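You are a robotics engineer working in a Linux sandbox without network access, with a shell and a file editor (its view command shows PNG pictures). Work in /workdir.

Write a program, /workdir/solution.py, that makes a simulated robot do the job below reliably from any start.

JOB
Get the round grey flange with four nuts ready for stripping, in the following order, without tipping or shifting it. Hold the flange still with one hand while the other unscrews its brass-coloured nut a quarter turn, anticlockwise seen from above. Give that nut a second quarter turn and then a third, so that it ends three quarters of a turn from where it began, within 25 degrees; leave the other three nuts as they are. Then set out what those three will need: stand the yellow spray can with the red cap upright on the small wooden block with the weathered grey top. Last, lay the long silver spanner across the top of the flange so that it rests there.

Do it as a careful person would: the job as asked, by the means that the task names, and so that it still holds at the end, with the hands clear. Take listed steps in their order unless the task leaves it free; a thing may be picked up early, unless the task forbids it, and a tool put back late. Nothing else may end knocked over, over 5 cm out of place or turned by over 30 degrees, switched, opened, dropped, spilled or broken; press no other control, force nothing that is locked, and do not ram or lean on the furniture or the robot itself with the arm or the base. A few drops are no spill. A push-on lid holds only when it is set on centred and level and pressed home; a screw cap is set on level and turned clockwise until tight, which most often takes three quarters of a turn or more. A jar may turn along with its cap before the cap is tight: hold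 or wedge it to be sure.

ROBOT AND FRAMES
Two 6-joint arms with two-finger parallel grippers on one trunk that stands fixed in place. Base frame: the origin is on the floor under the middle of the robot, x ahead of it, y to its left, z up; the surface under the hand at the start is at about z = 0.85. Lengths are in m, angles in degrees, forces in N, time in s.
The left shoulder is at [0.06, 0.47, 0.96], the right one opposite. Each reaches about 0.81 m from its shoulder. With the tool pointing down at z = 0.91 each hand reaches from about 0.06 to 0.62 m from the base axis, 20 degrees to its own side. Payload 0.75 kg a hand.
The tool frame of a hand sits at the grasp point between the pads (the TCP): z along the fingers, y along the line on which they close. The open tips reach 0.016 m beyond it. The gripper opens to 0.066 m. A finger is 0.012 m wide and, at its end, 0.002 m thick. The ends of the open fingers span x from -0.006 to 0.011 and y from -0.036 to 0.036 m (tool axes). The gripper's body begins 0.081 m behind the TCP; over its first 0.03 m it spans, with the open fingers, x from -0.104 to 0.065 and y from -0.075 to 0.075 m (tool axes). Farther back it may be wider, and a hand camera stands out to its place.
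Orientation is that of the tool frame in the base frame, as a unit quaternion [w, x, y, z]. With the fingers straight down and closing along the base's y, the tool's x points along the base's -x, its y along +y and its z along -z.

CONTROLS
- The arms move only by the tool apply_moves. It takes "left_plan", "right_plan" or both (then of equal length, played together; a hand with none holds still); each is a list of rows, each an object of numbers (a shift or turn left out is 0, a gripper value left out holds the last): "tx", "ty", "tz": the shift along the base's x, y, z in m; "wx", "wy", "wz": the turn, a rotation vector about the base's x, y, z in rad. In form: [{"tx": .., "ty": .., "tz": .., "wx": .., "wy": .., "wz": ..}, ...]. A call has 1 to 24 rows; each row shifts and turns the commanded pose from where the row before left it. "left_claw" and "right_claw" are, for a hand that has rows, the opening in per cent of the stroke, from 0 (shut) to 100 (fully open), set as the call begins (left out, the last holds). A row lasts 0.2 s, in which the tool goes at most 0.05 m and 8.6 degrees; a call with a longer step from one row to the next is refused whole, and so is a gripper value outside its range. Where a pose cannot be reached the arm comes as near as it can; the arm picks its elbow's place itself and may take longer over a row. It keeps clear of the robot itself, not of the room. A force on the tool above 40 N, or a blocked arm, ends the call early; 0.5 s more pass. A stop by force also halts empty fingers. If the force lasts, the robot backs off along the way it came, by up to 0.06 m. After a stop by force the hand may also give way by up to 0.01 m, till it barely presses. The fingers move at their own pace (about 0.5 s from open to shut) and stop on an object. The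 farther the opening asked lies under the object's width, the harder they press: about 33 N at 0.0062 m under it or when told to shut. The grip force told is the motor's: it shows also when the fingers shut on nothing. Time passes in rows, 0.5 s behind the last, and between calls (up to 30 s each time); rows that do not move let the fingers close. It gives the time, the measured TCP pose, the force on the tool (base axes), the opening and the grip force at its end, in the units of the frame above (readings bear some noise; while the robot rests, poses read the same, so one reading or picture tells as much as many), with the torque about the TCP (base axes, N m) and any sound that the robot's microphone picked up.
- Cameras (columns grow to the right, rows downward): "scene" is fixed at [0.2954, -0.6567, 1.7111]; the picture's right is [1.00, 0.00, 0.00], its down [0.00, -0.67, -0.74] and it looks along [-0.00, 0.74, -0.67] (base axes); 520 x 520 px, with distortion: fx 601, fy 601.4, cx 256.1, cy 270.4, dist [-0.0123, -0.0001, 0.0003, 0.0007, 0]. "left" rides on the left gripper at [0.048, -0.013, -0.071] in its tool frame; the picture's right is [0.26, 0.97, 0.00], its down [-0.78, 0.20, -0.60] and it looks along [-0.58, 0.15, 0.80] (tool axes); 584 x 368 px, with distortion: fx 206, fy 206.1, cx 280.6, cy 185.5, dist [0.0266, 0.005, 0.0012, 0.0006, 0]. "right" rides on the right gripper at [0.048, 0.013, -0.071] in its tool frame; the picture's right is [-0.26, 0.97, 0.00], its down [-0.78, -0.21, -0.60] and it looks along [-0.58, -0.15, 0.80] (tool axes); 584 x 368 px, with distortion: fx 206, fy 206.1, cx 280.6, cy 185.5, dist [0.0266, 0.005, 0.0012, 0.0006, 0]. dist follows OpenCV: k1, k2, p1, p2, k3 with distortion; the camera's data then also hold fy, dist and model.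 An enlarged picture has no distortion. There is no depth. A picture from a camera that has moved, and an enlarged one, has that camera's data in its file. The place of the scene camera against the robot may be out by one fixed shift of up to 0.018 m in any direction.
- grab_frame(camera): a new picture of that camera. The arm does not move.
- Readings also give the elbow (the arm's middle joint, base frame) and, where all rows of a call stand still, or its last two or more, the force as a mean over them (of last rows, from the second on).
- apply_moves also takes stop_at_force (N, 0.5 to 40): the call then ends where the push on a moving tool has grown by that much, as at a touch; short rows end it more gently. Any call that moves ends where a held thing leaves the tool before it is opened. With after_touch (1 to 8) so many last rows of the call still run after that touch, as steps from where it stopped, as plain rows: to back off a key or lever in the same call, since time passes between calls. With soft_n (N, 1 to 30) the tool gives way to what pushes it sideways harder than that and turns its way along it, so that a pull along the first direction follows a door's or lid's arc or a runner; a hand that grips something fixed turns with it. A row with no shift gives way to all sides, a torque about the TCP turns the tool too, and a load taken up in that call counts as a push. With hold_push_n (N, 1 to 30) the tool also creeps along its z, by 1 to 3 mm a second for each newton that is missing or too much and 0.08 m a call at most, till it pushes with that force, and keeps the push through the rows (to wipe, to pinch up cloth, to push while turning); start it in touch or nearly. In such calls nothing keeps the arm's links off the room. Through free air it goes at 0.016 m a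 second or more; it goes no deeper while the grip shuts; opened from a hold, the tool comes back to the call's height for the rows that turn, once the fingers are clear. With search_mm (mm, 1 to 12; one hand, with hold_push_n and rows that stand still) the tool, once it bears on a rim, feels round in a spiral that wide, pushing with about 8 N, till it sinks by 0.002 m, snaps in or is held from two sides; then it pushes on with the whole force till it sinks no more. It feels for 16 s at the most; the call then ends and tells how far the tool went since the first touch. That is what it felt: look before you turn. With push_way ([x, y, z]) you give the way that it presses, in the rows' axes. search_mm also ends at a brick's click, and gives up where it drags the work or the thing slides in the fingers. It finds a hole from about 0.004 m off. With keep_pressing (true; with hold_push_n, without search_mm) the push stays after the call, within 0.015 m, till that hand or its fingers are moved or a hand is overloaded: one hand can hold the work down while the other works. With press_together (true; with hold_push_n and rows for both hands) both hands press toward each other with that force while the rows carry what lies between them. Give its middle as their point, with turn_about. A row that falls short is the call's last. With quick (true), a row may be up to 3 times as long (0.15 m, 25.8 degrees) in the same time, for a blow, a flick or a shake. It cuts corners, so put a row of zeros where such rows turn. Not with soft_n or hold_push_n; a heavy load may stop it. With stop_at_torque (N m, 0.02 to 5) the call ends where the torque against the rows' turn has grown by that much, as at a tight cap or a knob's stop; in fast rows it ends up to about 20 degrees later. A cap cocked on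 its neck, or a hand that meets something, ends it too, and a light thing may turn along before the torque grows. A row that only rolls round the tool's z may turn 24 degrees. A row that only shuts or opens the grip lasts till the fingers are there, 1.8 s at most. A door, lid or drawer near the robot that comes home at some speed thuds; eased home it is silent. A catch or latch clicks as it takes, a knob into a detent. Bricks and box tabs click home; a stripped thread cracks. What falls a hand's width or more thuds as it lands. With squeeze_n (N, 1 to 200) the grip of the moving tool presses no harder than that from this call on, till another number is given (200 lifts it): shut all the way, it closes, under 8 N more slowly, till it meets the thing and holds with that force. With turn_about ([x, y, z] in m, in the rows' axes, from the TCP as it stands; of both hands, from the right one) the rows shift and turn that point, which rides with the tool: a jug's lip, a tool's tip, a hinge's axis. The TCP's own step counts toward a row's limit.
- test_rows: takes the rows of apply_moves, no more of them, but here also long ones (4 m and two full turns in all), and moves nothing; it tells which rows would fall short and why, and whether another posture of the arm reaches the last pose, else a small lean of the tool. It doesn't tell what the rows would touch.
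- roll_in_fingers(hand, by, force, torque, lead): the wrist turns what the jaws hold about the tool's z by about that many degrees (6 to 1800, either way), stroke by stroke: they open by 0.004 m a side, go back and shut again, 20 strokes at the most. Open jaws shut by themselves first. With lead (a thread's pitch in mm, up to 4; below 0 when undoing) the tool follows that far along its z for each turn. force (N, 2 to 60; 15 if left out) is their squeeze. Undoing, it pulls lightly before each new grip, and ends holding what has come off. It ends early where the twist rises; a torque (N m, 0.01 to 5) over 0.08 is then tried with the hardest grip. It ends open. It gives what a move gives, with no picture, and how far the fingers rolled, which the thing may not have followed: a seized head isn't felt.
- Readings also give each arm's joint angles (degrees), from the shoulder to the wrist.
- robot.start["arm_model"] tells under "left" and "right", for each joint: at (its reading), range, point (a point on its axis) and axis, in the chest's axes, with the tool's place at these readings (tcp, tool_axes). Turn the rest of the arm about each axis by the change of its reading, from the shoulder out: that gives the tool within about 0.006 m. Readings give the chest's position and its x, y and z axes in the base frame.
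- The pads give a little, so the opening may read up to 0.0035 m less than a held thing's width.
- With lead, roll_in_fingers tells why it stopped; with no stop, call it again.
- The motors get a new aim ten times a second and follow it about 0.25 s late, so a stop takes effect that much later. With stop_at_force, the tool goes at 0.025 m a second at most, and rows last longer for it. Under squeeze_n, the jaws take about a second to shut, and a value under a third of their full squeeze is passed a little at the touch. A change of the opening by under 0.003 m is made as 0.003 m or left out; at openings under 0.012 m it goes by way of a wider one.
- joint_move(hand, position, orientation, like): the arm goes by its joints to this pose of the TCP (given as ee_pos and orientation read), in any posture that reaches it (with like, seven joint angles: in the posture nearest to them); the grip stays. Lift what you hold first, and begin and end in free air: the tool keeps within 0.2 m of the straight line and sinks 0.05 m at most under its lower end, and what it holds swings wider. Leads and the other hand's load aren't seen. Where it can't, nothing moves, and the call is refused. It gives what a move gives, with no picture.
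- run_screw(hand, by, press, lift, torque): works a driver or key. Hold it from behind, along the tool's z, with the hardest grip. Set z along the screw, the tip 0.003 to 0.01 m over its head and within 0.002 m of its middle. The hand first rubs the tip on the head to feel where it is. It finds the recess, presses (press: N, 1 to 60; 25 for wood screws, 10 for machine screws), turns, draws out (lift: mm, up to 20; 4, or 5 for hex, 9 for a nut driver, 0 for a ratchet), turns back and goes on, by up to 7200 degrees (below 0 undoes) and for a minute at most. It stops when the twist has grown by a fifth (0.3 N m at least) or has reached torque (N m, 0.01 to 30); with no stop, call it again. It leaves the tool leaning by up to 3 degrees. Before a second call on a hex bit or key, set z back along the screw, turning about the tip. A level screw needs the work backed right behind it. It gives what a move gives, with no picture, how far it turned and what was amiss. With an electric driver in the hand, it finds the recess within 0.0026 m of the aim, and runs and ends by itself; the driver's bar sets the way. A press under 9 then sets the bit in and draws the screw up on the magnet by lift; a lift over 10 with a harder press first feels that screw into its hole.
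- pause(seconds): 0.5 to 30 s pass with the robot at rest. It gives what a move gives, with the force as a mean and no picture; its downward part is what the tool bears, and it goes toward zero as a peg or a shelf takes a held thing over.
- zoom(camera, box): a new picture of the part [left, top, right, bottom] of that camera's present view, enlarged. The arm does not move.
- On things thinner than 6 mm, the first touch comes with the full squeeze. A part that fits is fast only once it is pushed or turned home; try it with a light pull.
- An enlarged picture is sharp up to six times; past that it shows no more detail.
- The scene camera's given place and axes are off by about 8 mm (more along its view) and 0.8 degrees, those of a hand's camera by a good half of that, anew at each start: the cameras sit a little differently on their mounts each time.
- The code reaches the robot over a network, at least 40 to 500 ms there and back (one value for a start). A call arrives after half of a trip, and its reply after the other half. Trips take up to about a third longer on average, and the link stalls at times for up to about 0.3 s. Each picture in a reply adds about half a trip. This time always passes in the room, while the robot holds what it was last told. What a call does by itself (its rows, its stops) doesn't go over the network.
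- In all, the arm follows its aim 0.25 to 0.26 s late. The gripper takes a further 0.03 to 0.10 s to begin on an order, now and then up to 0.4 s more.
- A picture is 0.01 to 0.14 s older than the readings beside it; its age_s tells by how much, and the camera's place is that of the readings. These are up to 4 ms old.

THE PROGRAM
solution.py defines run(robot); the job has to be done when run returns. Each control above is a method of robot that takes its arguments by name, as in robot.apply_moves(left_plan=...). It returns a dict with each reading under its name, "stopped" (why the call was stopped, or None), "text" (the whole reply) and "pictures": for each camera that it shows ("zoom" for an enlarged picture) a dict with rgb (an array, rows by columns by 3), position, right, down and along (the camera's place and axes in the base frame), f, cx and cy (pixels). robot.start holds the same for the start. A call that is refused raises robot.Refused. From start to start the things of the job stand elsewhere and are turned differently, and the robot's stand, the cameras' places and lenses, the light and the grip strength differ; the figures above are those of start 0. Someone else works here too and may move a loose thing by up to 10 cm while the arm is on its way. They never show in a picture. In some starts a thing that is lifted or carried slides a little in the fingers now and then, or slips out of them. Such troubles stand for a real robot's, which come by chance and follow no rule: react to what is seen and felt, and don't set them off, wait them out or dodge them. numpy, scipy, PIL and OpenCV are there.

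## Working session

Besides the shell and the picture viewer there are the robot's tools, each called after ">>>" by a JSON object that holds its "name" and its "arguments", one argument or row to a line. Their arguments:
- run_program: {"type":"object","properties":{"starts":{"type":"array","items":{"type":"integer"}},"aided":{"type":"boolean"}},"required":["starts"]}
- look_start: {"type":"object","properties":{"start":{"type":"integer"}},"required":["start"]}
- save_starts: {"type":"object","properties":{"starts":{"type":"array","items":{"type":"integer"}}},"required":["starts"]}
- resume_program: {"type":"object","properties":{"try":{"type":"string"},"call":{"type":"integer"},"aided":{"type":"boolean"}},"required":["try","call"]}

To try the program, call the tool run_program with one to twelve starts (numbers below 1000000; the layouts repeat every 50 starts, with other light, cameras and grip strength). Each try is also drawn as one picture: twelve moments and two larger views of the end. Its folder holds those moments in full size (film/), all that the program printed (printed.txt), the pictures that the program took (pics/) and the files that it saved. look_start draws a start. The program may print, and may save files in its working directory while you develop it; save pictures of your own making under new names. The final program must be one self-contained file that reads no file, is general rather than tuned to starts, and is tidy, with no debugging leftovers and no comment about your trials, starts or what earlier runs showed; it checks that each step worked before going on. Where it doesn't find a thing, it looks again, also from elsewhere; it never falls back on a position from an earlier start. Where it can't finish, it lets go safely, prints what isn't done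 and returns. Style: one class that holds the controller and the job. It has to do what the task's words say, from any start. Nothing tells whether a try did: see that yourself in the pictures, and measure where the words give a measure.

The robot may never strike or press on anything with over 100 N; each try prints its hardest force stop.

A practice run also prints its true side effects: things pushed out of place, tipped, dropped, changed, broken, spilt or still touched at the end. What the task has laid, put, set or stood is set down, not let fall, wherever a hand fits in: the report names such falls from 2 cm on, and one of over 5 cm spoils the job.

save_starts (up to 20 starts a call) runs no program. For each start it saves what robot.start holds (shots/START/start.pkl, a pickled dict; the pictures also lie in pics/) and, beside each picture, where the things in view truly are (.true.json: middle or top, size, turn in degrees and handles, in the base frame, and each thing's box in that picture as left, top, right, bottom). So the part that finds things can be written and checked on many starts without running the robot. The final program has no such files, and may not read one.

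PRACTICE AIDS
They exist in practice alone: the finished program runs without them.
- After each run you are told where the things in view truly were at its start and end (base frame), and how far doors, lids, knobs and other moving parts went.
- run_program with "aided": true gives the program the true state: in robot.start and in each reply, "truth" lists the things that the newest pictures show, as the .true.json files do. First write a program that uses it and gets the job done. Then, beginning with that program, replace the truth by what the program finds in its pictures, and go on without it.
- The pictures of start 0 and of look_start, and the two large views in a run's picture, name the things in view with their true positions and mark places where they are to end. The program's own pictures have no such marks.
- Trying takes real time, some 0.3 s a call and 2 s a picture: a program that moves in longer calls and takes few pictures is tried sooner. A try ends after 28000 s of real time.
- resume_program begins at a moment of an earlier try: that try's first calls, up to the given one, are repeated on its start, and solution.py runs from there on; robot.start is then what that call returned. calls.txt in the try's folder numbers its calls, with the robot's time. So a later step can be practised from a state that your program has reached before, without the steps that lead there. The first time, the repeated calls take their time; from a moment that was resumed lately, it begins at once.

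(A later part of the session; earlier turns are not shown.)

```bash
cd /workdir && sed -n 1,330p src/f_job.py
```

```text
# ------------------------------------------------------ the controller and job

ROW_KEYS = ("tx", "ty", "tz", "wx", "wy", "wz")
STILL = np.zeros(6)
OTHER = dict(left="right", right="left")
THINGS = ("flange", "can", "block", "spanner", "beam")
ATTEMPTS, HOLD_FORCE, TOUCH_FORCE, LONGEST_STROKE, CAN_HOVER = 8, 6, 3, 33.0, 0.032
GRIP_WIDTH, RELEASE_GAP = dict(can=2 * CAP_R, spanner=SPANNER_W), dict(can=FULL_GAP, spanner=0.032)

# What a hand holds: the thing, its pose in the tool frame, and its pose before it was taken.
Load = namedtuple("Load", "name pose source")


def require(condition, trouble):
    if not condition:
        raise RuntimeError(trouble)


def in_steps(change, length):
    """A shift and a rotation vector split into equal steps that are short enough for rows."""
    count = int(max(np.linalg.norm(change[:3]) / length, np.degrees(np.linalg.norm(change[3:])) / 6.5)) + 1
    return [change / count] * count


class FlangeJob:
    """Drives the robot through the job. A step that goes wrong raises RuntimeError and is begun afresh."""

    def __init__(self, robot):
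        self.robot, self.state = robot, robot.start
        self.start_poses = {hand: self.reading(hand) for hand in HANDS}
        self.aimed_axes = {hand: self.reading(hand)[1] for hand in HANDS}
        self.skew = {hand: np.eye(3) for hand in HANDS}
        self.rise = {hand: 0.0 for hand in HANDS}
        self.camera_error = {camera: np.zeros(3) for camera in (*HANDS, "scene")}
        self.load = {hand: None for hand in HANDS}
        self.layout, self.overviews = {}, []
        self.fallen, self.failed_ways = set(), []
        self.turned, self.corner, self.unseen_stroke = 0.0, None, 0.0

    # Readings and their corrections

    def reading(self, hand):
        axes = Rotation.from_quat(np.roll(self.state[hand + "_orientation"], -1)).as_matrix()
        return np.array(self.state[hand + "_ee_pos"]), axes

    def skew_at(self, hand, position):
        """The turn from the hand's read axes to its true ones; it goes round with the arm."""
        frame = turn(UP, azimuth(hand, position))
        return frame @ self.skew[hand] @ frame.T

    def as_read(self, hand, pose):
        return pose[0] - self.rise[hand] * UP, self.skew_at(hand, pose[0]).T @ pose[1]

    def pose(self, hand):
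        position, axes = self.reading(hand)
        return position + self.rise[hand] * UP, self.skew_at(hand, position) @ axes

    def opening(self, hand):
        return self.state[hand + "_finger_gap"]

    def level(self, hand, seen, yaw=None):
        """Correct the hand's readings so that a thing it saw stands on the bench, with this yaw if given."""
        tcp = self.pose(hand)[0]
        fix = Rotation.from_rotvec(swing_between(seen[1][:, 2], UP)).as_matrix()
        if yaw is not None:
            fix = turn(UP, yaw - heading(fix @ seen[1][:, 0])) @ fix
        frame = turn(UP, azimuth(hand, tcp))
        origin = tcp + fix @ (seen[0] - tcp)
        self.skew[hand] = frame.T @ fix @ frame @ self.skew[hand]
        self.rise[hand] += BENCH_Z - origin[2]
        return on_bench(origin[0], origin[1], heading(fix @ seen[1][:, 0]))

    def shift_layout(self, shift):
        self.layout = {name: shifted(pose, shift) for name, pose in self.layout.items()}
        self.overviews = [dict(view, position=view["position"] + shift) for view in self.overviews]
        self.camera_error["scene"] += shift

    # Moving

    def send(self, hand, steps, **options):
        """Run steps (a shift and a rotation vector each) as rows. Tells whether the robot stopped short."""
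        for first in range(0, len(steps), 24):
            batch = steps[first:first + 24]
            for step in batch:
                self.aimed_axes[hand] = Rotation.from_rotvec(step[3:]).as_matrix() @ self.aimed_axes[hand]
            rows = [dict(zip(ROW_KEYS, step.tolist())) for step in batch]
            self.state = self.robot.apply_moves(**{hand + "_plan": rows}, **options)
            stopped = bool(self.state["stopped"]) or "out of reach" in self.state["text"]
            if stopped:
                self.aimed_axes[hand] = self.reading(hand)[1]
            self.check_load(hand)
            if stopped:
                return True
        return False

    def follow(self, hand, poses, stride):
        """Move from where the hand is through poses; the rows get shorter near full stretch."""
        steps, last = [], (self.reading(hand)[0], self.aimed_axes[hand])
        for pose in poses:
            target = self.as_read(hand, pose)
            change = np.r_[target[0] - last[0], rotvec(target[1] @ last[1].T)]
            steps += in_steps(change, min(stride, max(0.008, 0.4 * reach_slack(hand, target))))
            last = target
        return self.send(hand, steps + [STILL])

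    def settle(self, hand, pose, level=0.002, upright=0.004, tries=10):
        """Close in on a pose nearby, from above where it lies lower. Tells whether the soft joints got there."""
        gain, before, resisted = 1.0, 0.0, 0.0
        for attempt in range(tries + 1):
            error = pose[0] - self.pose(hand)[0]
            askew = np.degrees(np.linalg.norm(rotvec(self.as_read(hand, pose)[1] @ self.aimed_axes[hand].T)))
            there = np.hypot(*error[:2]) < level and abs(error[2]) < upright and askew < 1.5
            if there or attempt == tries or resisted > 0.04:
                return there
            bounced = error[2] * before < 0 and abs(error[2]) > upright
            gain, before = (0.3 * gain if bounced else min(2 * gain, 1.0)), error[2]
            rise = gain * (error[2] + 0.35 * max(-error[2] - upright, 0))
            self.follow(hand, [shifted(pose, (rise - error[2]) * UP)], 0.012)
            sunk = pose[0][2] - error[2] - self.pose(hand)[0][2]
            resisted = resisted - rise if sunk < 0.002 < -rise else 0.0

    def lift(self, hand, by, way=UP):
        """Draw the hand away by at least most of this distance, however hard it was pressing."""
        start = self.pose(hand)
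        for _ in range(5):
            if (self.pose(hand)[0] - start[0]) @ way > 0.7 * by:
                break
            self.follow(hand, [within_reach(hand, shifted(start, by * way), 0.006)], 0.012)

    def travel(self, hand, pose, lowest=0.0):
        """Go to a pose in free air, over the things that are in the way."""
        load = self.load[hand]
        room = dict(without(self.layout, load and load.name), hand=self.pose(OTHER[hand]))
        points = load and place(load.pose, LOAD_POINTS[load.name])
        for stride in (0.02 if load else 0.035, 0.015, 0.008):
            if not self.follow(hand, route(room, hand, self.pose(hand), pose, self.opening(hand), points, lowest), stride):
                return
        raise RuntimeError(f"the {hand} arm was stopped on its way")

    def park(self, hand):
        pose = SHOULDER[hand] + 0.26 * bearing(-20) + 0.20 * UP, tool_axes(-20, 80)
        if np.linalg.norm(pose[0] - self.pose(hand)[0]) > 0.05:
            self.travel(hand, pose)

    def grip(self, hand, gap):
        self.send(hand, [STILL], **{hand + "_claw": 100 * gap / FULL_GAP})

    def roll(self, hand, degrees):
        """Turn the wrist alone, anticlockwise seen from behind the hand."""
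        self.send(hand, in_steps(np.r_[0, 0, 0, -np.radians(degrees) * self.aimed_axes[hand][:, 2]], 1) + [STILL])

    def push_down(self, hand, force, inward=0.0, **options):
        """Sink until the hand bears on something with this force, slanting toward the shoulder if asked."""
        way = -UP - inward * bearing(azimuth(hand, self.pose(hand)[0]))
        for _ in range(6):
            before = self.pose(hand)[0][2]
            self.send(hand, [STILL] * 14, hold_push_n=force, push_way=(way / np.linalg.norm(way)).tolist(), **options)
            if before - self.pose(hand)[0][2] < 0.002:
                break

    # Looking

    def view(self, camera):
        return self.view_of(camera, self.robot.grab_frame(camera=camera)["pictures"][camera])

    def placed(self, camera, picture, taken_at=None):
        """A picture with its camera's place corrected, and carried along if the hand has moved since."""
        if camera == "scene":
            return dict(picture, position=picture["position"] + self.camera_error[camera])
        then, now = taken_at or self.reading(camera), self.pose(camera)
        position = place(now, local(then, picture["position"]) + self.camera_error[camera])
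        return dict(picture, position=position, **{a: now[1] @ then[1].T @ picture[a] for a in ("right", "down", "along")})

    def view_of(self, camera, picture):
        """A picture without what the fingers hide in it, or for the scene camera the arms."""
        hulls = {hand: arm_hulls(hand, self.pose(hand), self.opening(hand)) for hand in HANDS}
        hiding = hulls["left"] + hulls["right"] if camera == "scene" else hulls[camera][:2]
        return masked(make_view(self.placed(camera, picture)), hiding, 0.2 if camera == "scene" else 0.7)

    def close_up(self, camera, point, radius):
        """An enlarged picture of what lies within a radius of a point."""
        whole = self.placed(camera, self.robot.start["pictures"][camera], self.start_poses.get(camera))
        height, width = whole["rgb"].shape[:2]
        depth = max((point - whole["position"]) @ whole["along"], 0.03)
        half = np.clip(radius * whole["f"] / depth, 16, height / 2)
        u, v = np.clip(project(whole, point), half, [width - half, height - half])
        box = [int(u - half), int(v - half), int(u + half), int(v + half)]
        return self.view_of(camera, self.robot.zoom(camera=camera, box=box)["pictures"]["zoom"])

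    def calibrate(self, hand, view):
        """Find the camera's true place on the hand from where the open fingers show."""
        pose, gap = self.pose(hand), self.opening(hand)
        bare = dict(view, clear=np.ones_like(view["clear"]))
        fits = [fit(bare, lambda eye: fingers_outline(gap), shifted(pose, pose[1] @ [x, y, 0]), [0.006] * 3 + [0.02] * 3, 0.005)
                for x, y in product((-0.004, 0.004), repeat=2)]
        seen, support, _ = max(fits, key=lambda result: result[1])
        if support > 0.7:
            self.camera_error[hand] = self.camera_error[hand] - local(pose, seen[0])
        return support > 0.7

    def look_from(self, hand, point, back, height, pitch):
        """Bring a hand's camera to bear on a point of the bench."""
        yaw = azimuth(hand, point)
        back = min(back, level_distance(point, SHOULDER[hand]) - 0.2)
        pose = on_bench(*point[:2])[0] - back * bearing(yaw) + height * UP, tool_axes(yaw, pitch)
        while hand_clearance(self.layout, hand, within_reach(hand, pose, 0.04), FULL_GAP) < 0.04 and pose[0][2] < 1.2:
            pose = shifted(pose, 0.02 * UP)
        self.travel(hand, within_reach(hand, pose, 0.04))

    def survey(self, *names):
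        """Find things in the scene camera's picture. Returns the names of those that don't show."""
        view, missing = self.view("scene"), []
        for name in names:
            seen = seek(view, self.layout, name, (0.45, 0.0), 0.62, 0.8)
            if seen is None:
                missing.append(name)
                continue
            if name == "flange":
                near = self.close_up("scene", place(seen, [0, 0, 0.02]), 0.11)
                seen = face_brass(near, fit(near, flange_outline, seen, [0.03, 0.03, 0.03, 0.8, 0.8, 0.01], 0.003)[0])[0]
                seen = through_nut(seen, fit_nut(near, seen))
                self.camera_error["scene"][2] += BENCH_Z - seen[0][2]
                view = dict(view, position=view["position"] + (BENCH_Z - seen[0][2]) * UP)
            self.layout[name] = at_rest(name, seen)
        self.overviews.append(view)
        return missing

    def find(self, *names):
        """Find things with the scene camera, else with the arms out of its way, else from the hands."""
        missing = self.survey(*names)
        if missing:
            for hand in HANDS:
                self.park(hand)
            missing = self.survey(*missing)
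        for hand, y in (("left", 0.35), ("left", 0.05), ("right", -0.35), ("right", -0.05)):
            if missing:
                self.look_from(hand, np.array([0.45, y]), 0.15, 0.30, 70)
                missing = [name for name in missing if not self.sight(hand, name, (0.45, y), 0.35)]
                self.park(hand)
        require(set(missing) <= {"beam"}, f"cannot find the {' or the '.join(missing)}")

    def sight(self, camera, name, near=None, reach=0.14):
        """Look for a thing near a point, or near its last place, and enter it in the layout. Tells whether it shows."""
        near = self.layout[name][0] if near is None else near
        view = self.close_up(camera, near + TOP[name] / 2 * UP, 0.18) if camera == "scene" else self.view(camera)
        seen = seek(view, self.layout, name, near, reach, 0.8 if camera == "scene" else 2)
        if seen is not None:
            self.layout[name] = at_rest(name, face_brass(view, seen)[0] if name == "flange" else seen)
            self.overviews.append(view)
        return seen is not None

    def sight_flange(self, hand, slant):
        """The flange and its brass nut as a hand sees them, near where the layout has them."""
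        view, known = self.view(hand), self.layout["flange"]
        seen = locate(view, "flange", known, 0.06, slant)
        require(seen is not None, "the flange is not where it was")
        faced, clearness = face_brass(view, seen)
        if clearness < 0.3:
            faced = seen[0], seen[1] @ turn(UP, yaw_of(known) - yaw_of(seen))
        require(abs(wrap(yaw_of(faced) - yaw_of(known))) < 12, "the flange has been turned")
        nut = fit_nut(self.close_up(hand, place(faced, [BOLT_R, 0, BRASS_TOP]), 0.03), faced)
        return through_nut(faced, nut), nut

    def take_bearings(self, hand):
        """Bring a hand's readings and the layout into agreement by a look at the flange."""
        known = self.layout["flange"]
        shift = self.level(hand, self.sight_flange(hand, 4)[0], yaw_of(known))[0] - known[0]
        require(np.linalg.norm(shift) < 0.045, "the flange has been moved")
        self.shift_layout(shift)

    def level_on_flange(self, hand):
        """The same from close by, where little of the flange may show. Tells whether it did."""
        known = self.layout["flange"]
        seen = locate(self.view(hand), "flange", known, 0.03, 2)
        if seen is not None:
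            self.shift_layout(self.level(hand, seen)[0] - known[0])
        return seen is not None

    # The nut

    def plan_hands(self):
        """Plan both hands' places on the flange; the can is set aside if it leaves the right arm no way."""
        def room_by_can(hold):
            return hand_clearance(dict(can=self.layout["can"]), "right", compose(self.layout["flange"], hold.pose), hold.gap)

        free = plan_hold(without(self.layout, "can"))
        if room_by_can(free) < 0.05:
            self.look_at_can()
        if room_by_can(free) > 0.025:
            return free
        cramped = plan_hold(self.layout)
        if cramped.cost < free.cost + 0.3 and room_by_can(cramped) > 0.022:
            return cramped
        spot = plan_aside(self.layout, free, self.overviews)
        require(spot is not None, "there is no place to set the can aside")
        self.set_can_aside(spot)
        return free

    def hold_flange(self, hold):
        """Press the right hand's fingertips on the flange."""
        def target(height):
            return shifted(compose(self.layout["flange"], hold.pose), height * UP)

        self.grip("right", hold.gap)
        self.travel("right", within_reach("right", target(0.065), 0.008))
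        self.settle("right", target(0.05), 0.004, 0.008, 4)
        require(self.level_on_flange("right"), "the flange is not under the right hand")
        if hold.cost > 0.6:
            hold = plan_hold(self.layout, like=hold)
        self.settle("right", target(0.025), 0.004, 0.008, 4)
        self.level_on_flange("right")
        self.settle("right", target(0.012), 0.002, 0.007, 6)
        short = max(0.003 - reach_slack("right", self.as_read("right", target(-PRESS_DEPTH))), 0)
        self.push_down("right", HOLD_FORCE, short / PRESS_DEPTH, keep_pressing=True)
        tips = local(self.layout["flange"], place(self.pose("right"), finger_tips(hold.gap)))
        bearing_on = (np.abs(tips[:, 2] - FLANGE_H) < 0.006) & (np.hypot(tips[:, 0], tips[:, 1]) < FLANGE_R - 0.001)
        require(bearing_on.any() and level_distance(self.pose("right")[0], target(0)[0]) < 0.015,
                "the right hand missed the flange's top")

    def count_turn(self, nut):
        """Add up the nut's turn from where its corners point; they repeat every 60 degrees."""
        pose, support = nut
        require(support > 0.55, "the brass nut does not show clearly")
        corner = yaw_of(pose) - yaw_of(self.layout["flange"])
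        if self.corner is not None:
            self.turned += self.unseen_stroke / 2 + wrap(corner - self.corner - self.unseen_stroke / 2, 60)
        self.corner, self.unseen_stroke = corner, 0.0
```

```bash
cd /workdir && sed -n 330,650p src/f_job.py; cat dev/hooks.py
```

```text
    def check_nut_from_above(self):
        seen, (nut, support) = self.sight_flange("left", 2)
        self.layout["flange"] = self.level("left", seen, yaw_of(self.layout["flange"]))
        self.count_turn((compose(self.layout["flange"], relative(seen, nut)), support))

    def check_nut_between_fingers(self):
        """Measure the nut from close by. Tells whether it showed well enough."""
        flange = self.layout["flange"]
        nut, support = fit_nut(self.close_up("left", place(flange, [BOLT_R, 0, BRASS_TOP]), 0.025), flange)
        if support > 0.7:
            self.layout["flange"] = shifted(flange, (nut[0] - place(flange, [BOLT_R, 0, 0])) * [1, 1, 0])
            self.count_turn((nut, support))
        return support > 0.7

    def stroke(self, hold, most):
        """Take the nut by two flats and turn it by at most this much, within the wrist's free sector."""
        def flats():
            return hold.yaw + (self.corner + yaw_of(self.layout["flange"]) - hold.yaw + 3) % 60 - 3

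        def at_nut(yaw):
            return nut_pose(self.layout["flange"], yaw, hold.lean)

        now, yaw = self.pose("left"), flats()
        if np.linalg.norm(now[0] - at_nut(yaw)[0]) > 0.012 or abs(wrap(yaw_of(now) - yaw_of(at_nut(yaw)))) > 10:
            self.rise_off_nut()
            self.settle("left", backed(at_nut(yaw), NUT_HOVER), 0.004, 0.008, 4)
            self.check_nut_from_above()
            yaw += wrap(flats() - yaw, 60)
            self.settle("left", backed(at_nut(yaw), NUT_HOVER - 0.008), 0.003, 0.009, 4)
            self.settle("left", at_nut(yaw), 0.002, 0.0033)
            self.check_nut_between_fingers()
        if not self.settle("left", at_nut(yaw), 0.0025, 0.0033):
            return
        self.grip("left", 0.0)
        if abs(self.opening("left") - NUT_FLATS) < 0.0035:
            self.unseen_stroke = min(most, LONGEST_STROKE, hold.yaw + STROKE_ROOM - 3 - yaw)
            self.roll("left", self.unseen_stroke)
        self.grip("left", NUT_GAP)
        if not self.check_nut_between_fingers():
            self.rise_off_nut()
            self.check_nut_from_above()

    def rise_off_nut(self):
        now = self.pose("left")
        missing = BENCH_Z + STUD_TOP + TIP_Z + 0.014 - now[0][2]
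        if missing > 0:
            self.lift("left", missing + 0.003, -now[1][:, 2])

    def turn_nut(self):
        self.find(*THINGS)
        self.park("right")
        self.look_from("left", self.layout["flange"][0], 0.07, 0.17, 78)
        self.survey(*THINGS)
        self.take_bearings("left")
        self.overviews.append(self.view("left"))
        self.park("left")
        self.look_from("right", self.layout["flange"][0], 0.13, 0.17, 60)
        self.take_bearings("right")
        self.survey("can", "block")
        hold = self.plan_hands()
        self.hold_flange(hold)
        pressing = self.pose("right")[0]
        self.grip("left", NUT_GAP)
        above = backed(nut_pose(self.layout["flange"], hold.yaw + STROKE_ROOM / 3, hold.lean), 0.10)
        self.travel("left", within_reach("left", above))
        self.check_nut_from_above()
        for goal in (90, 180, 270):
            for _ in range(12):
                if self.turned > goal - 4:
                    break
                require(np.linalg.norm(self.pose("right")[0] - pressing) < 0.008, "the right hand has lost its hold")
                self.stroke(hold, goal - self.turned)
            require(abs(self.turned - goal) < 12 or goal < min(self.turned, 270), "the nut does not follow the fingers")
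        self.rise_off_nut()
        self.settle("left", within_reach("left", above), 0.01, 0.02, 3)
        self.check_nut_from_above()
        require(abs(self.turned - 270) < 15, "the nut is not at three quarters of a turn")

    # Carrying

    def take(self, hand, name, pose):
        """Shut the fingers on a thing that has this pose."""
        self.grip(hand, 0.0)
        self.load[hand] = Load(name, relative(self.pose(hand), pose), pose)
        self.check_load(hand)

    def check_load(self, hand):
        """What the fingers have lost has to be taken and set down anew, wherever it fell."""
        load = self.load[hand]
        if load and abs(self.opening(hand) - GRIP_WIDTH[load.name] + 0.001) > 0.0045:
            self.fallen.add(load.name)
            self.let_go(hand)
            raise RuntimeError(f"the {load.name} is not between the fingers")

    def carried(self, hand):
        return compose(self.pose(hand), self.load[hand].pose)

    def bringing(self, hand, pose):
        """The hand's pose that gives what it holds this pose."""
        return compose(pose, inverse(self.load[hand].pose))

    def let_go(self, hand):
        """Open the fingers and draw them clear."""
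        name = self.load[hand].name
        self.layout[name] = at_rest(name, self.carried(hand))
        self.load[hand] = None
        self.grip(hand, RELEASE_GAP[name])
        self.lift(hand, 0.09, -self.pose(hand)[1][:, 2])

    def put_down(self, hand):
        """Lower what the hand holds until it is borne, and let go."""
        self.push_down(hand, TOUCH_FORCE)
        self.fallen.discard(self.load[hand].name)
        self.let_go(hand)

    def put_back(self, hand):
        """Return what the hand holds to where it came from."""
        above = self.bringing(hand, shifted(self.load[hand].source, 0.025 * UP))
        self.lift(hand, 0.03)
        self.travel(hand, above)
        self.settle(hand, above, 0.004, 0.01, 3)
        self.put_down(hand)

    # The can

    def look_at_can(self):
        self.look_from("right", self.layout["can"][0], 0.09, self.layout["can"][0][2] - BENCH_Z + 0.30, 70)
        require(self.sight("right", "can"), "the can is not where it was")

    def pick_can(self, destination):
        """Take the can by its cap, steeply but so that the arm reaches the destination too."""
        self.grip("right", FULL_GAP)
        self.look_at_can()
        feet = self.layout["can"][0], destination + 0.03 * UP
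        pitch = next((p for p in (55, 45, 35) if min(reach_slack("right", cap_pose(foot, p)) for foot in feet) > 0.085), 25)
        self.travel("right", backed(cap_pose(feet[0], pitch), 0.085))
        self.settle("right", backed(cap_pose(feet[0], pitch), 0.07), 0.004, 0.008, 4)
        seen = locate(self.view("right"), "can", self.layout["can"], 0.03, 2)
        require(seen is not None, "the can is not before the fingers")
        foot = place(seen, [0, 0, CAP_GRIP_Z]) - CAP_GRIP_Z * UP
        for back in (0.05, 0.0):
            there = self.settle("right", backed(cap_pose(foot, pitch), back), 0.003, 0.006, 6)
        require(there, "the right hand does not get round the can's cap")
        self.take("right", "can", (foot, turn(UP, azimuth("right", foot))))

    def carry_can(self, foot):
        """Lift the can and bring its foot over a point, upright."""
        pose = self.bringing("right", (foot + CAN_HOVER * UP, turn(UP, azimuth("right", foot))))
        require(reach_slack("right", pose) > 0.01, "the can's place is out of reach")
        self.lift("right", max(pose[0][2] - self.pose("right")[0][2], 0.001))
        self.travel("right", pose)
        self.settle("right", pose, 0.008, 0.012, 3)

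    def set_can_aside(self, spot):
        self.pick_can(spot)
        self.carry_can(spot)
        self.put_down("right")
        self.look_at_can()

    def sight_can_over_block(self, touching):
        """The carried can as the scene camera sees it, and the level way from its foot to the middle of the block.

        That camera is poor at depth, so the can is slid along the line of sight to the height that it must have.
        """
        hanging = shifted((self.pose("right")[0], np.eye(3)), -CAP_GRIP_Z * UP)
        view = self.close_up("scene", hanging[0] + 0.08 * UP, 0.17)
        can = locate(view, "can", hanging, 0.05, 3)
        require(can is not None, "the carried can does not show")
        self.layout["can"] = can
        block = seek(view, self.layout, "block", self.layout["block"][0], 0.14, 0.8)
        require(block is not None, "the block does not show")
        self.layout["block"], top = at_rest("block", block), block[0] + BLOCK[2] * UP
        borne = touching and -0.012 < hanging[0][2] - top[2] < 0.025
        height = top[2] + CAN_R * np.sin(np.radians(tilt_of(can))) if borne else hanging[0][2]
        ray = can[0] - view["position"]
        can = shifted(can, ray * (height - can[0][2]) / ray[2])
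        return can, (top - can[0]) * [1, 1, 0], borne

    def can_is_set(self):
        self.find("can", "block")
        self.sight("scene", "can")
        along, across, height = np.abs(local(self.layout["block"], self.layout["can"][0]))
        return along < 0.04 and across < 0.018 and height > 0.02 and "can" not in self.fallen

    def stand_can(self):
        if self.can_is_set():
            return
        self.pick_can(self.layout["block"][0] + BLOCK[2] * UP)
        self.carry_can(self.layout["block"][0] + BLOCK[2] * UP)
        allowance = np.zeros(3)  # for how the can strays while it is lowered
        for attempt in range(6):
            can, way, _ = self.sight_can_over_block(False)
            if np.linalg.norm(way) > 0.035:
                self.carry_can(self.carried("right")[0] * [1, 1, 0] + way + (BENCH_Z + BLOCK[2]) * UP)
                continue
            righting = swing_between(can[1][:, 2], UP)
            shift = way + allowance + np.cross(righting, CAP_GRIP_Z * can[1][:, 2])
            self.send("right", in_steps(np.r_[shift, righting], 0.008) + [STILL])
            self.push_down("right", TOUCH_FORCE)
            can, way, borne = self.sight_can_over_block(True)
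            along, across, _ = way @ self.layout["block"][1]
            if borne and np.hypot(along / 2.5, across) < 0.007 + 0.0012 * attempt and tilt_of(can) < 3.5 + 0.3 * attempt:
                break
            allowance += 0.8 * way * borne
            self.lift("right", CAN_HOVER)
        else:
            raise RuntimeError("the can does not get onto the block")
        self.put_down("right")
        self.withdraw()
        require(self.can_is_set(), "the can is not on the block")

    # The spanner

    def look_at_spanner(self):
        self.grip("left", FULL_GAP)
        self.look_from("left", self.layout["spanner"][0], 0.06, 0.20, 80)
        require(self.sight("left", "spanner"), "the spanner is not where it was")

    def pick_spanner(self, grip):
        """Take the spanner with the hand at this pose in its frame."""
        def target(height):
            return shifted(compose(self.layout["spanner"], grip), height * UP)

        raised = self.layout["spanner"][0][2] > BENCH_Z
        spread = [0.01, 0.01, 0.008, 3, 3, 4] if raised else [0.01, 0.01, 0.005, 0.5, 1, 4]
        self.travel("left", within_reach("left", target(0.10)))
        for height in (0.09, 0.04):
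            self.settle("left", within_reach("left", target(height)), 0.004, 0.01, 3)
            seen, support, _ = fit(self.view("left"), spanner_outline, self.layout["spanner"], spread, 0.007)
            require(support > 0.4, "the spanner is not under the fingers")
            self.layout["spanner"] = at_rest("spanner", seen if raised else on_bench(*seen[0][:2], yaw_of(seen)))
        self.grip("left", SPANNER_GAP)
        self.settle("left", target(0.015), 0.003, 0.007, 5)
        if raised:
            self.settle("left", target(0), 0.003, 0.004, 5)
        else:
            self.push_down("left", TOUCH_FORCE)
        self.take("left", "spanner", compose(self.pose("left"), inverse(grip)))
        self.lift("left", 0.05)

    def spanner_on_flange(self):
        along, across, _ = np.abs(local(self.layout["spanner"], self.layout["flange"][0] + FLANGE_H * UP))
        return along < 0.04 and across < 0.022 and abs(self.layout["spanner"][0][2] - BENCH_Z - FLANGE_H) < 0.016

    def spanner_lies_level(self):
        """Measure the spanner's slope against the flange's top, in one enlarged picture from the hand."""
        view = self.close_up("left", self.layout["spanner"][0], 0.16)
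        flange = locate(view, "flange", self.layout["flange"], 0.03, 2)
        seen, support, _ = fit(view, spanner_outline, self.layout["spanner"], [0.01, 0.01, 0.01, LEANING, LEANING, 3], 0.005)
        return flange is None or support < 0.5 or abs(slope_of(relative(flange, seen))) < 4.5

    def lay_spanner(self):
        self.find("flange", "spanner")
        self.look_at_spanner()
        if self.spanner_on_flange() and "spanner" not in self.fallen and self.spanner_lies_level():
            return
        grip, across = plan_spanner(self.layout, self.overviews, self.failed_ways)

        def target(height):
            return shifted(compose(compose(self.layout["flange"], across), grip), height * UP)

        self.pick_spanner(grip)
        self.travel("left", within_reach("left", target(0.055)), BENCH_Z + 0.10)
        require(self.level_on_flange("left"), "the flange is not under the spanner")
        self.settle("left", target(0.035), 0.005, 0.012, 2)
        self.settle("left", target(0.015), 0.003, 0.007, 5)
        self.put_down("left")
        self.look_at_spanner()
        require(self.spanner_on_flange(), "the spanner is not across the flange")
        if not self.spanner_lies_level():
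            self.fallen.add("spanner")
            self.failed_ways.append(yaw_of(across))
            raise RuntimeError("the spanner does not lie level on the flange")

    # The job

    def withdraw(self):
        """Put back what is held, free the fingers and park both hands."""
        for hand in HANDS:
            if self.load[hand]:
                self.put_back(hand)
            if hand == "left" and self.opening(hand) < NUT_GAP - 0.005:
                self.grip(hand, NUT_GAP)
            pose = self.pose(hand)
            if pose[0][2] < BENCH_Z + 0.11 or hand_clearance(self.layout, hand, pose, self.opening(hand)) < 0.02:
                self.lift(hand, 0.08, -pose[1][:, 2] if hand == "left" else UP)
            self.park(hand)
            if self.opening(hand) < FULL_GAP - 0.003:
                self.grip(hand, FULL_GAP)

    def attempt(self, step):
        """Run a step until it has worked and the hands are clear. Tells whether it did."""
        for count in range(ATTEMPTS):
            try:
                if count:
                    self.withdraw()
                step()
                self.withdraw()
                return True
            except (RuntimeError, self.robot.Refused) as trouble:
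                print(f"Trouble: {trouble}.")
        return False

    def run(self):
        for hand in HANDS:
            self.calibrate(hand, self.view_of(hand, self.robot.start["pictures"][hand]))
        steps = [(self.turn_nut, "turning the brass nut"), (self.stand_can, "standing the can on the block"),
                 (self.lay_spanner, "laying the spanner across the flange")]
        for index, (step, _) in enumerate(steps):
            if not self.attempt(step):
                self.attempt(self.withdraw)
                print("Not done: " + ", ".join(what for _, what in steps[index:]) + ".")
                return
        print(f"Done: the nut is turned by {self.turned:.0f} degrees, the can and the spanner are set out.")


def run(robot):
    FlangeJob(robot).run()


# ---- development hooks
import builtins as _b, pickle as _pk, time as _time
np.set_printoptions(precision=4, suppress=True, linewidth=200)
_LOG = open('log.txt', 'w')
_CALLS = open('calls.pkl', 'wb')
def log(*a): _b.print(*a, file=_LOG, flush=True)
def mm(v, d=1): return '[' + ' '.join(f'{x * 1000:.{d}f}' for x in v) + ']'
def ls(v, d=0): return '[' + ' '.join(f'{x:.{d}f}' for x in v) + ']'
class Proxy:
    def __init__(s, robot): s._r = robot; s.start = robot.start; s.Refused = robot.Refused; s.n = 0; s.job = None; s.truth = {}; s.note(robot.start); s.last = robot.start
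    def note(s, r):
        for t in r.get('truth') or []: s.truth[t['name']] = t
    def __getattr__(s, name):
        def call(**kw):
            r = getattr(s._r, name)(**kw); s.n += 1; s.note(r)
            _pk.dump((s.n, name, kw, {k: v for k, v in r.items() if k not in ('pictures', 'truth')}), _CALLS); _CALLS.flush()
            if 'left_ee_pos' in r and s.job:
                for h in [h for h in HANDS if h + '_plan' in kw] or HANDS:
                    rows = kw.get(h + '_plan', []); d = np.sum([[q[k] for k in ROW_KEYS] for q in rows] + [STILL], axis=0)
                    p = np.array(r[h + '_ee_pos']); R = Rotation.from_quat(np.roll(r[h + '_orientation'], -1)).as_matrix(); o = 'left' if h == 'right' else 'right'
                    log(f"#{s.n} t{r['t']:.0f} {h[0].upper()}{len(rows)}", *[f'{k}={round(v, 1) if isinstance(v, float) else v}' for k, v in kw.items() if not k.endswith(('_plan', '_way'))], mm(p), 'cmd', mm(d[:3]), f'{np.degrees(np.linalg.norm(d[3:])):.0f}d', 'err', mm(p - s.last[h + '_ee_pos'] - d[:3]),
                        'rot', f"{np.degrees(np.linalg.norm(rotvec(R @ s.job.aimed_axes[h].T))):.1f}", 'F', ls(r[h + '_force']), 'gap', round(r[h + '_finger_gap'] * 1000, 1), f"{r[h + '_gripper_force']:.0f}N", 'o', mm([r[o + '_ee_pos'][2]]), f"{r[o + '_force'][2]:.0f}", r['stopped'] or '')
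                extra = [l for l in r['text'].split('\n') if l.strip() and not l.startswith(('left_', 'right_', 't:', 'chest')) and 'joints allow' not in l and not l.startswith('stops so far')]
                if extra: log('   ', ' | '.join(extra)[:400])
                s.last = r
            elif name == 'test_rows': log('test', r['text'][:300])
            return r
        return call
_view_of = FlangeJob.view_of
def view_of(self, camera, picture):
    v = _view_of(self, camera, picture); n = self.robot.n
    _pk.dump(dict({k: x for k, x in v.items() if k not in ('maps', 'clear')}, clear=v['clear'].astype(np.uint8), layout=dict(self.layout), tools={h: self.pose(h) for h in HANDS}, gaps={h: self.opening(h) for h in HANDS}, truth=dict(self.robot.truth)), open(f'v{n:03d}_{camera}.pkl', 'wb'))
    log(f'  v{n:03d}_{camera}')
    return v
FlangeJob.view_of = view_of
def fmt(x):
    if isinstance(x, tuple) and len(x) == 2 and np.shape(x[1]) == (3, 3): return f'({mm(x[0])} yaw {yaw_of(x):.1f} tilt {tilt_of(x):.1f})'
    if isinstance(x, dict): return '{..}' if 'rgb' in x else '{' + ', '.join(f'{k}: {fmt(v)}' for k, v in x.items()) + '}'
    if isinstance(x, (tuple, list)): return '(' + ', '.join(fmt(y) for y in x[:6]) + ')'
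    if isinstance(x, (float, np.floating)): return f'{x:.4g}'
    return str(x)
def trace(owner, name):
    f = owner[name] if isinstance(owner, dict) else getattr(owner, name)
    def g(*a, **k):
        r = f(*a, **k)
        log('  >', name, fmt([x for x in a if isinstance(x, (str, int, float))]), '->', fmt(r))
        if name == 'level': log('     skew', ls(np.degrees(rotvec(a[0].skew[a[1]])), 1), 'rise', mm([a[0].rise[a[1]]]))
        return r
    owner.__setitem__(name, g) if isinstance(owner, dict) else setattr(owner, name, g)
for _n in list(globals()):
    if _n in ('best_fit', 'face_brass', 'fit_nut', 'plan_hold', 'plan_aside', 'plan_spanner'): trace(globals(), _n)
for _n in dir(FlangeJob):
    if _n.startswith(('calibrate', 'settle', 'level', 'sight_can', 'spanner_')): trace(FlangeJob, _n)
def dev_job(robot):
    p = Proxy(robot); job = FlangeJob(p); p.job = job; return job
def print(*a): _b.print(*a); log('!!!', *a)
_count = FlangeJob.count_turn
def count_turn(self, nut):
    _count(self, nut); t = self.robot.truth.get('brass flange nut', {}).get('now')
    log(f'  = turned {self.turned:.1f} truth', t and round(t - 1080, 1), 'nut in tool', mm(local(self.pose('left'), place(nut[0], [0, 0, BRASS_TOP]))))
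FlangeJob.count_turn = count_turn
def announce(name):
    f = getattr(FlangeJob, name)
    def g(*a, **k):
        log('==', name); return f(*a, **k)
    setattr(FlangeJob, name, g)
for _n in ('turn_nut', 'hold_flange', 'stroke', 'pick_can', 'carry_can', 'put_down', 'put_back', 'set_can_aside', 'stand_can', 'pick_spanner', 'let_go', 'lay_spanner', 'withdraw'): announce(_n)
_fit = fit
import sys as _sys
def fit(*a):
    r = _fit(*a)
    if _sys._getframe(1).f_locals.get('self') is not None and _sys._getframe(1).f_code.co_name not in ('<listcomp>', 'calibrate'): log('  > fit', fmt(r), 'moved', mm(r[0][0] - a[2][0]))
    return r
_hold = FlangeJob.hold_flange
def hold_flange(self, hold):
    try: _hold(self, hold)
    finally:
        f = self.layout['flange']; P = self.pose('right'); t = local(f, place(P, np.vstack([finger_corners(s, self.opening('right'))[:4] for s in (1, -1)]))); t = t[t[:, 2].argmin()]
        log('  = hold miss', mm(P[0] - compose(f, hold.pose)[0]), 'tip r', mm([np.hypot(*t[:2]), t[2] - FLANGE_H]), 'slack', mm([reach_slack('right', self.reading('right'))]))
FlangeJob.hold_flange = hold_flange
_lies = FlangeJob.spanner_lies_level
def spanner_lies_level(self):
    r = _lies(self); log('  = truth', {k: self.robot.truth.get('bench spanner', {}).get(k) for k in ('centre', 'yaw', 'tilt')}); return r
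FlangeJob.spanner_lies_level = spanner_lies_level
_slope = slope_of
def slope_of(p):
    r = _slope(p); log(f'  = slope {r:.1f} in', _sys._getframe(1).f_code.co_name, mm(p[0])); return r
```

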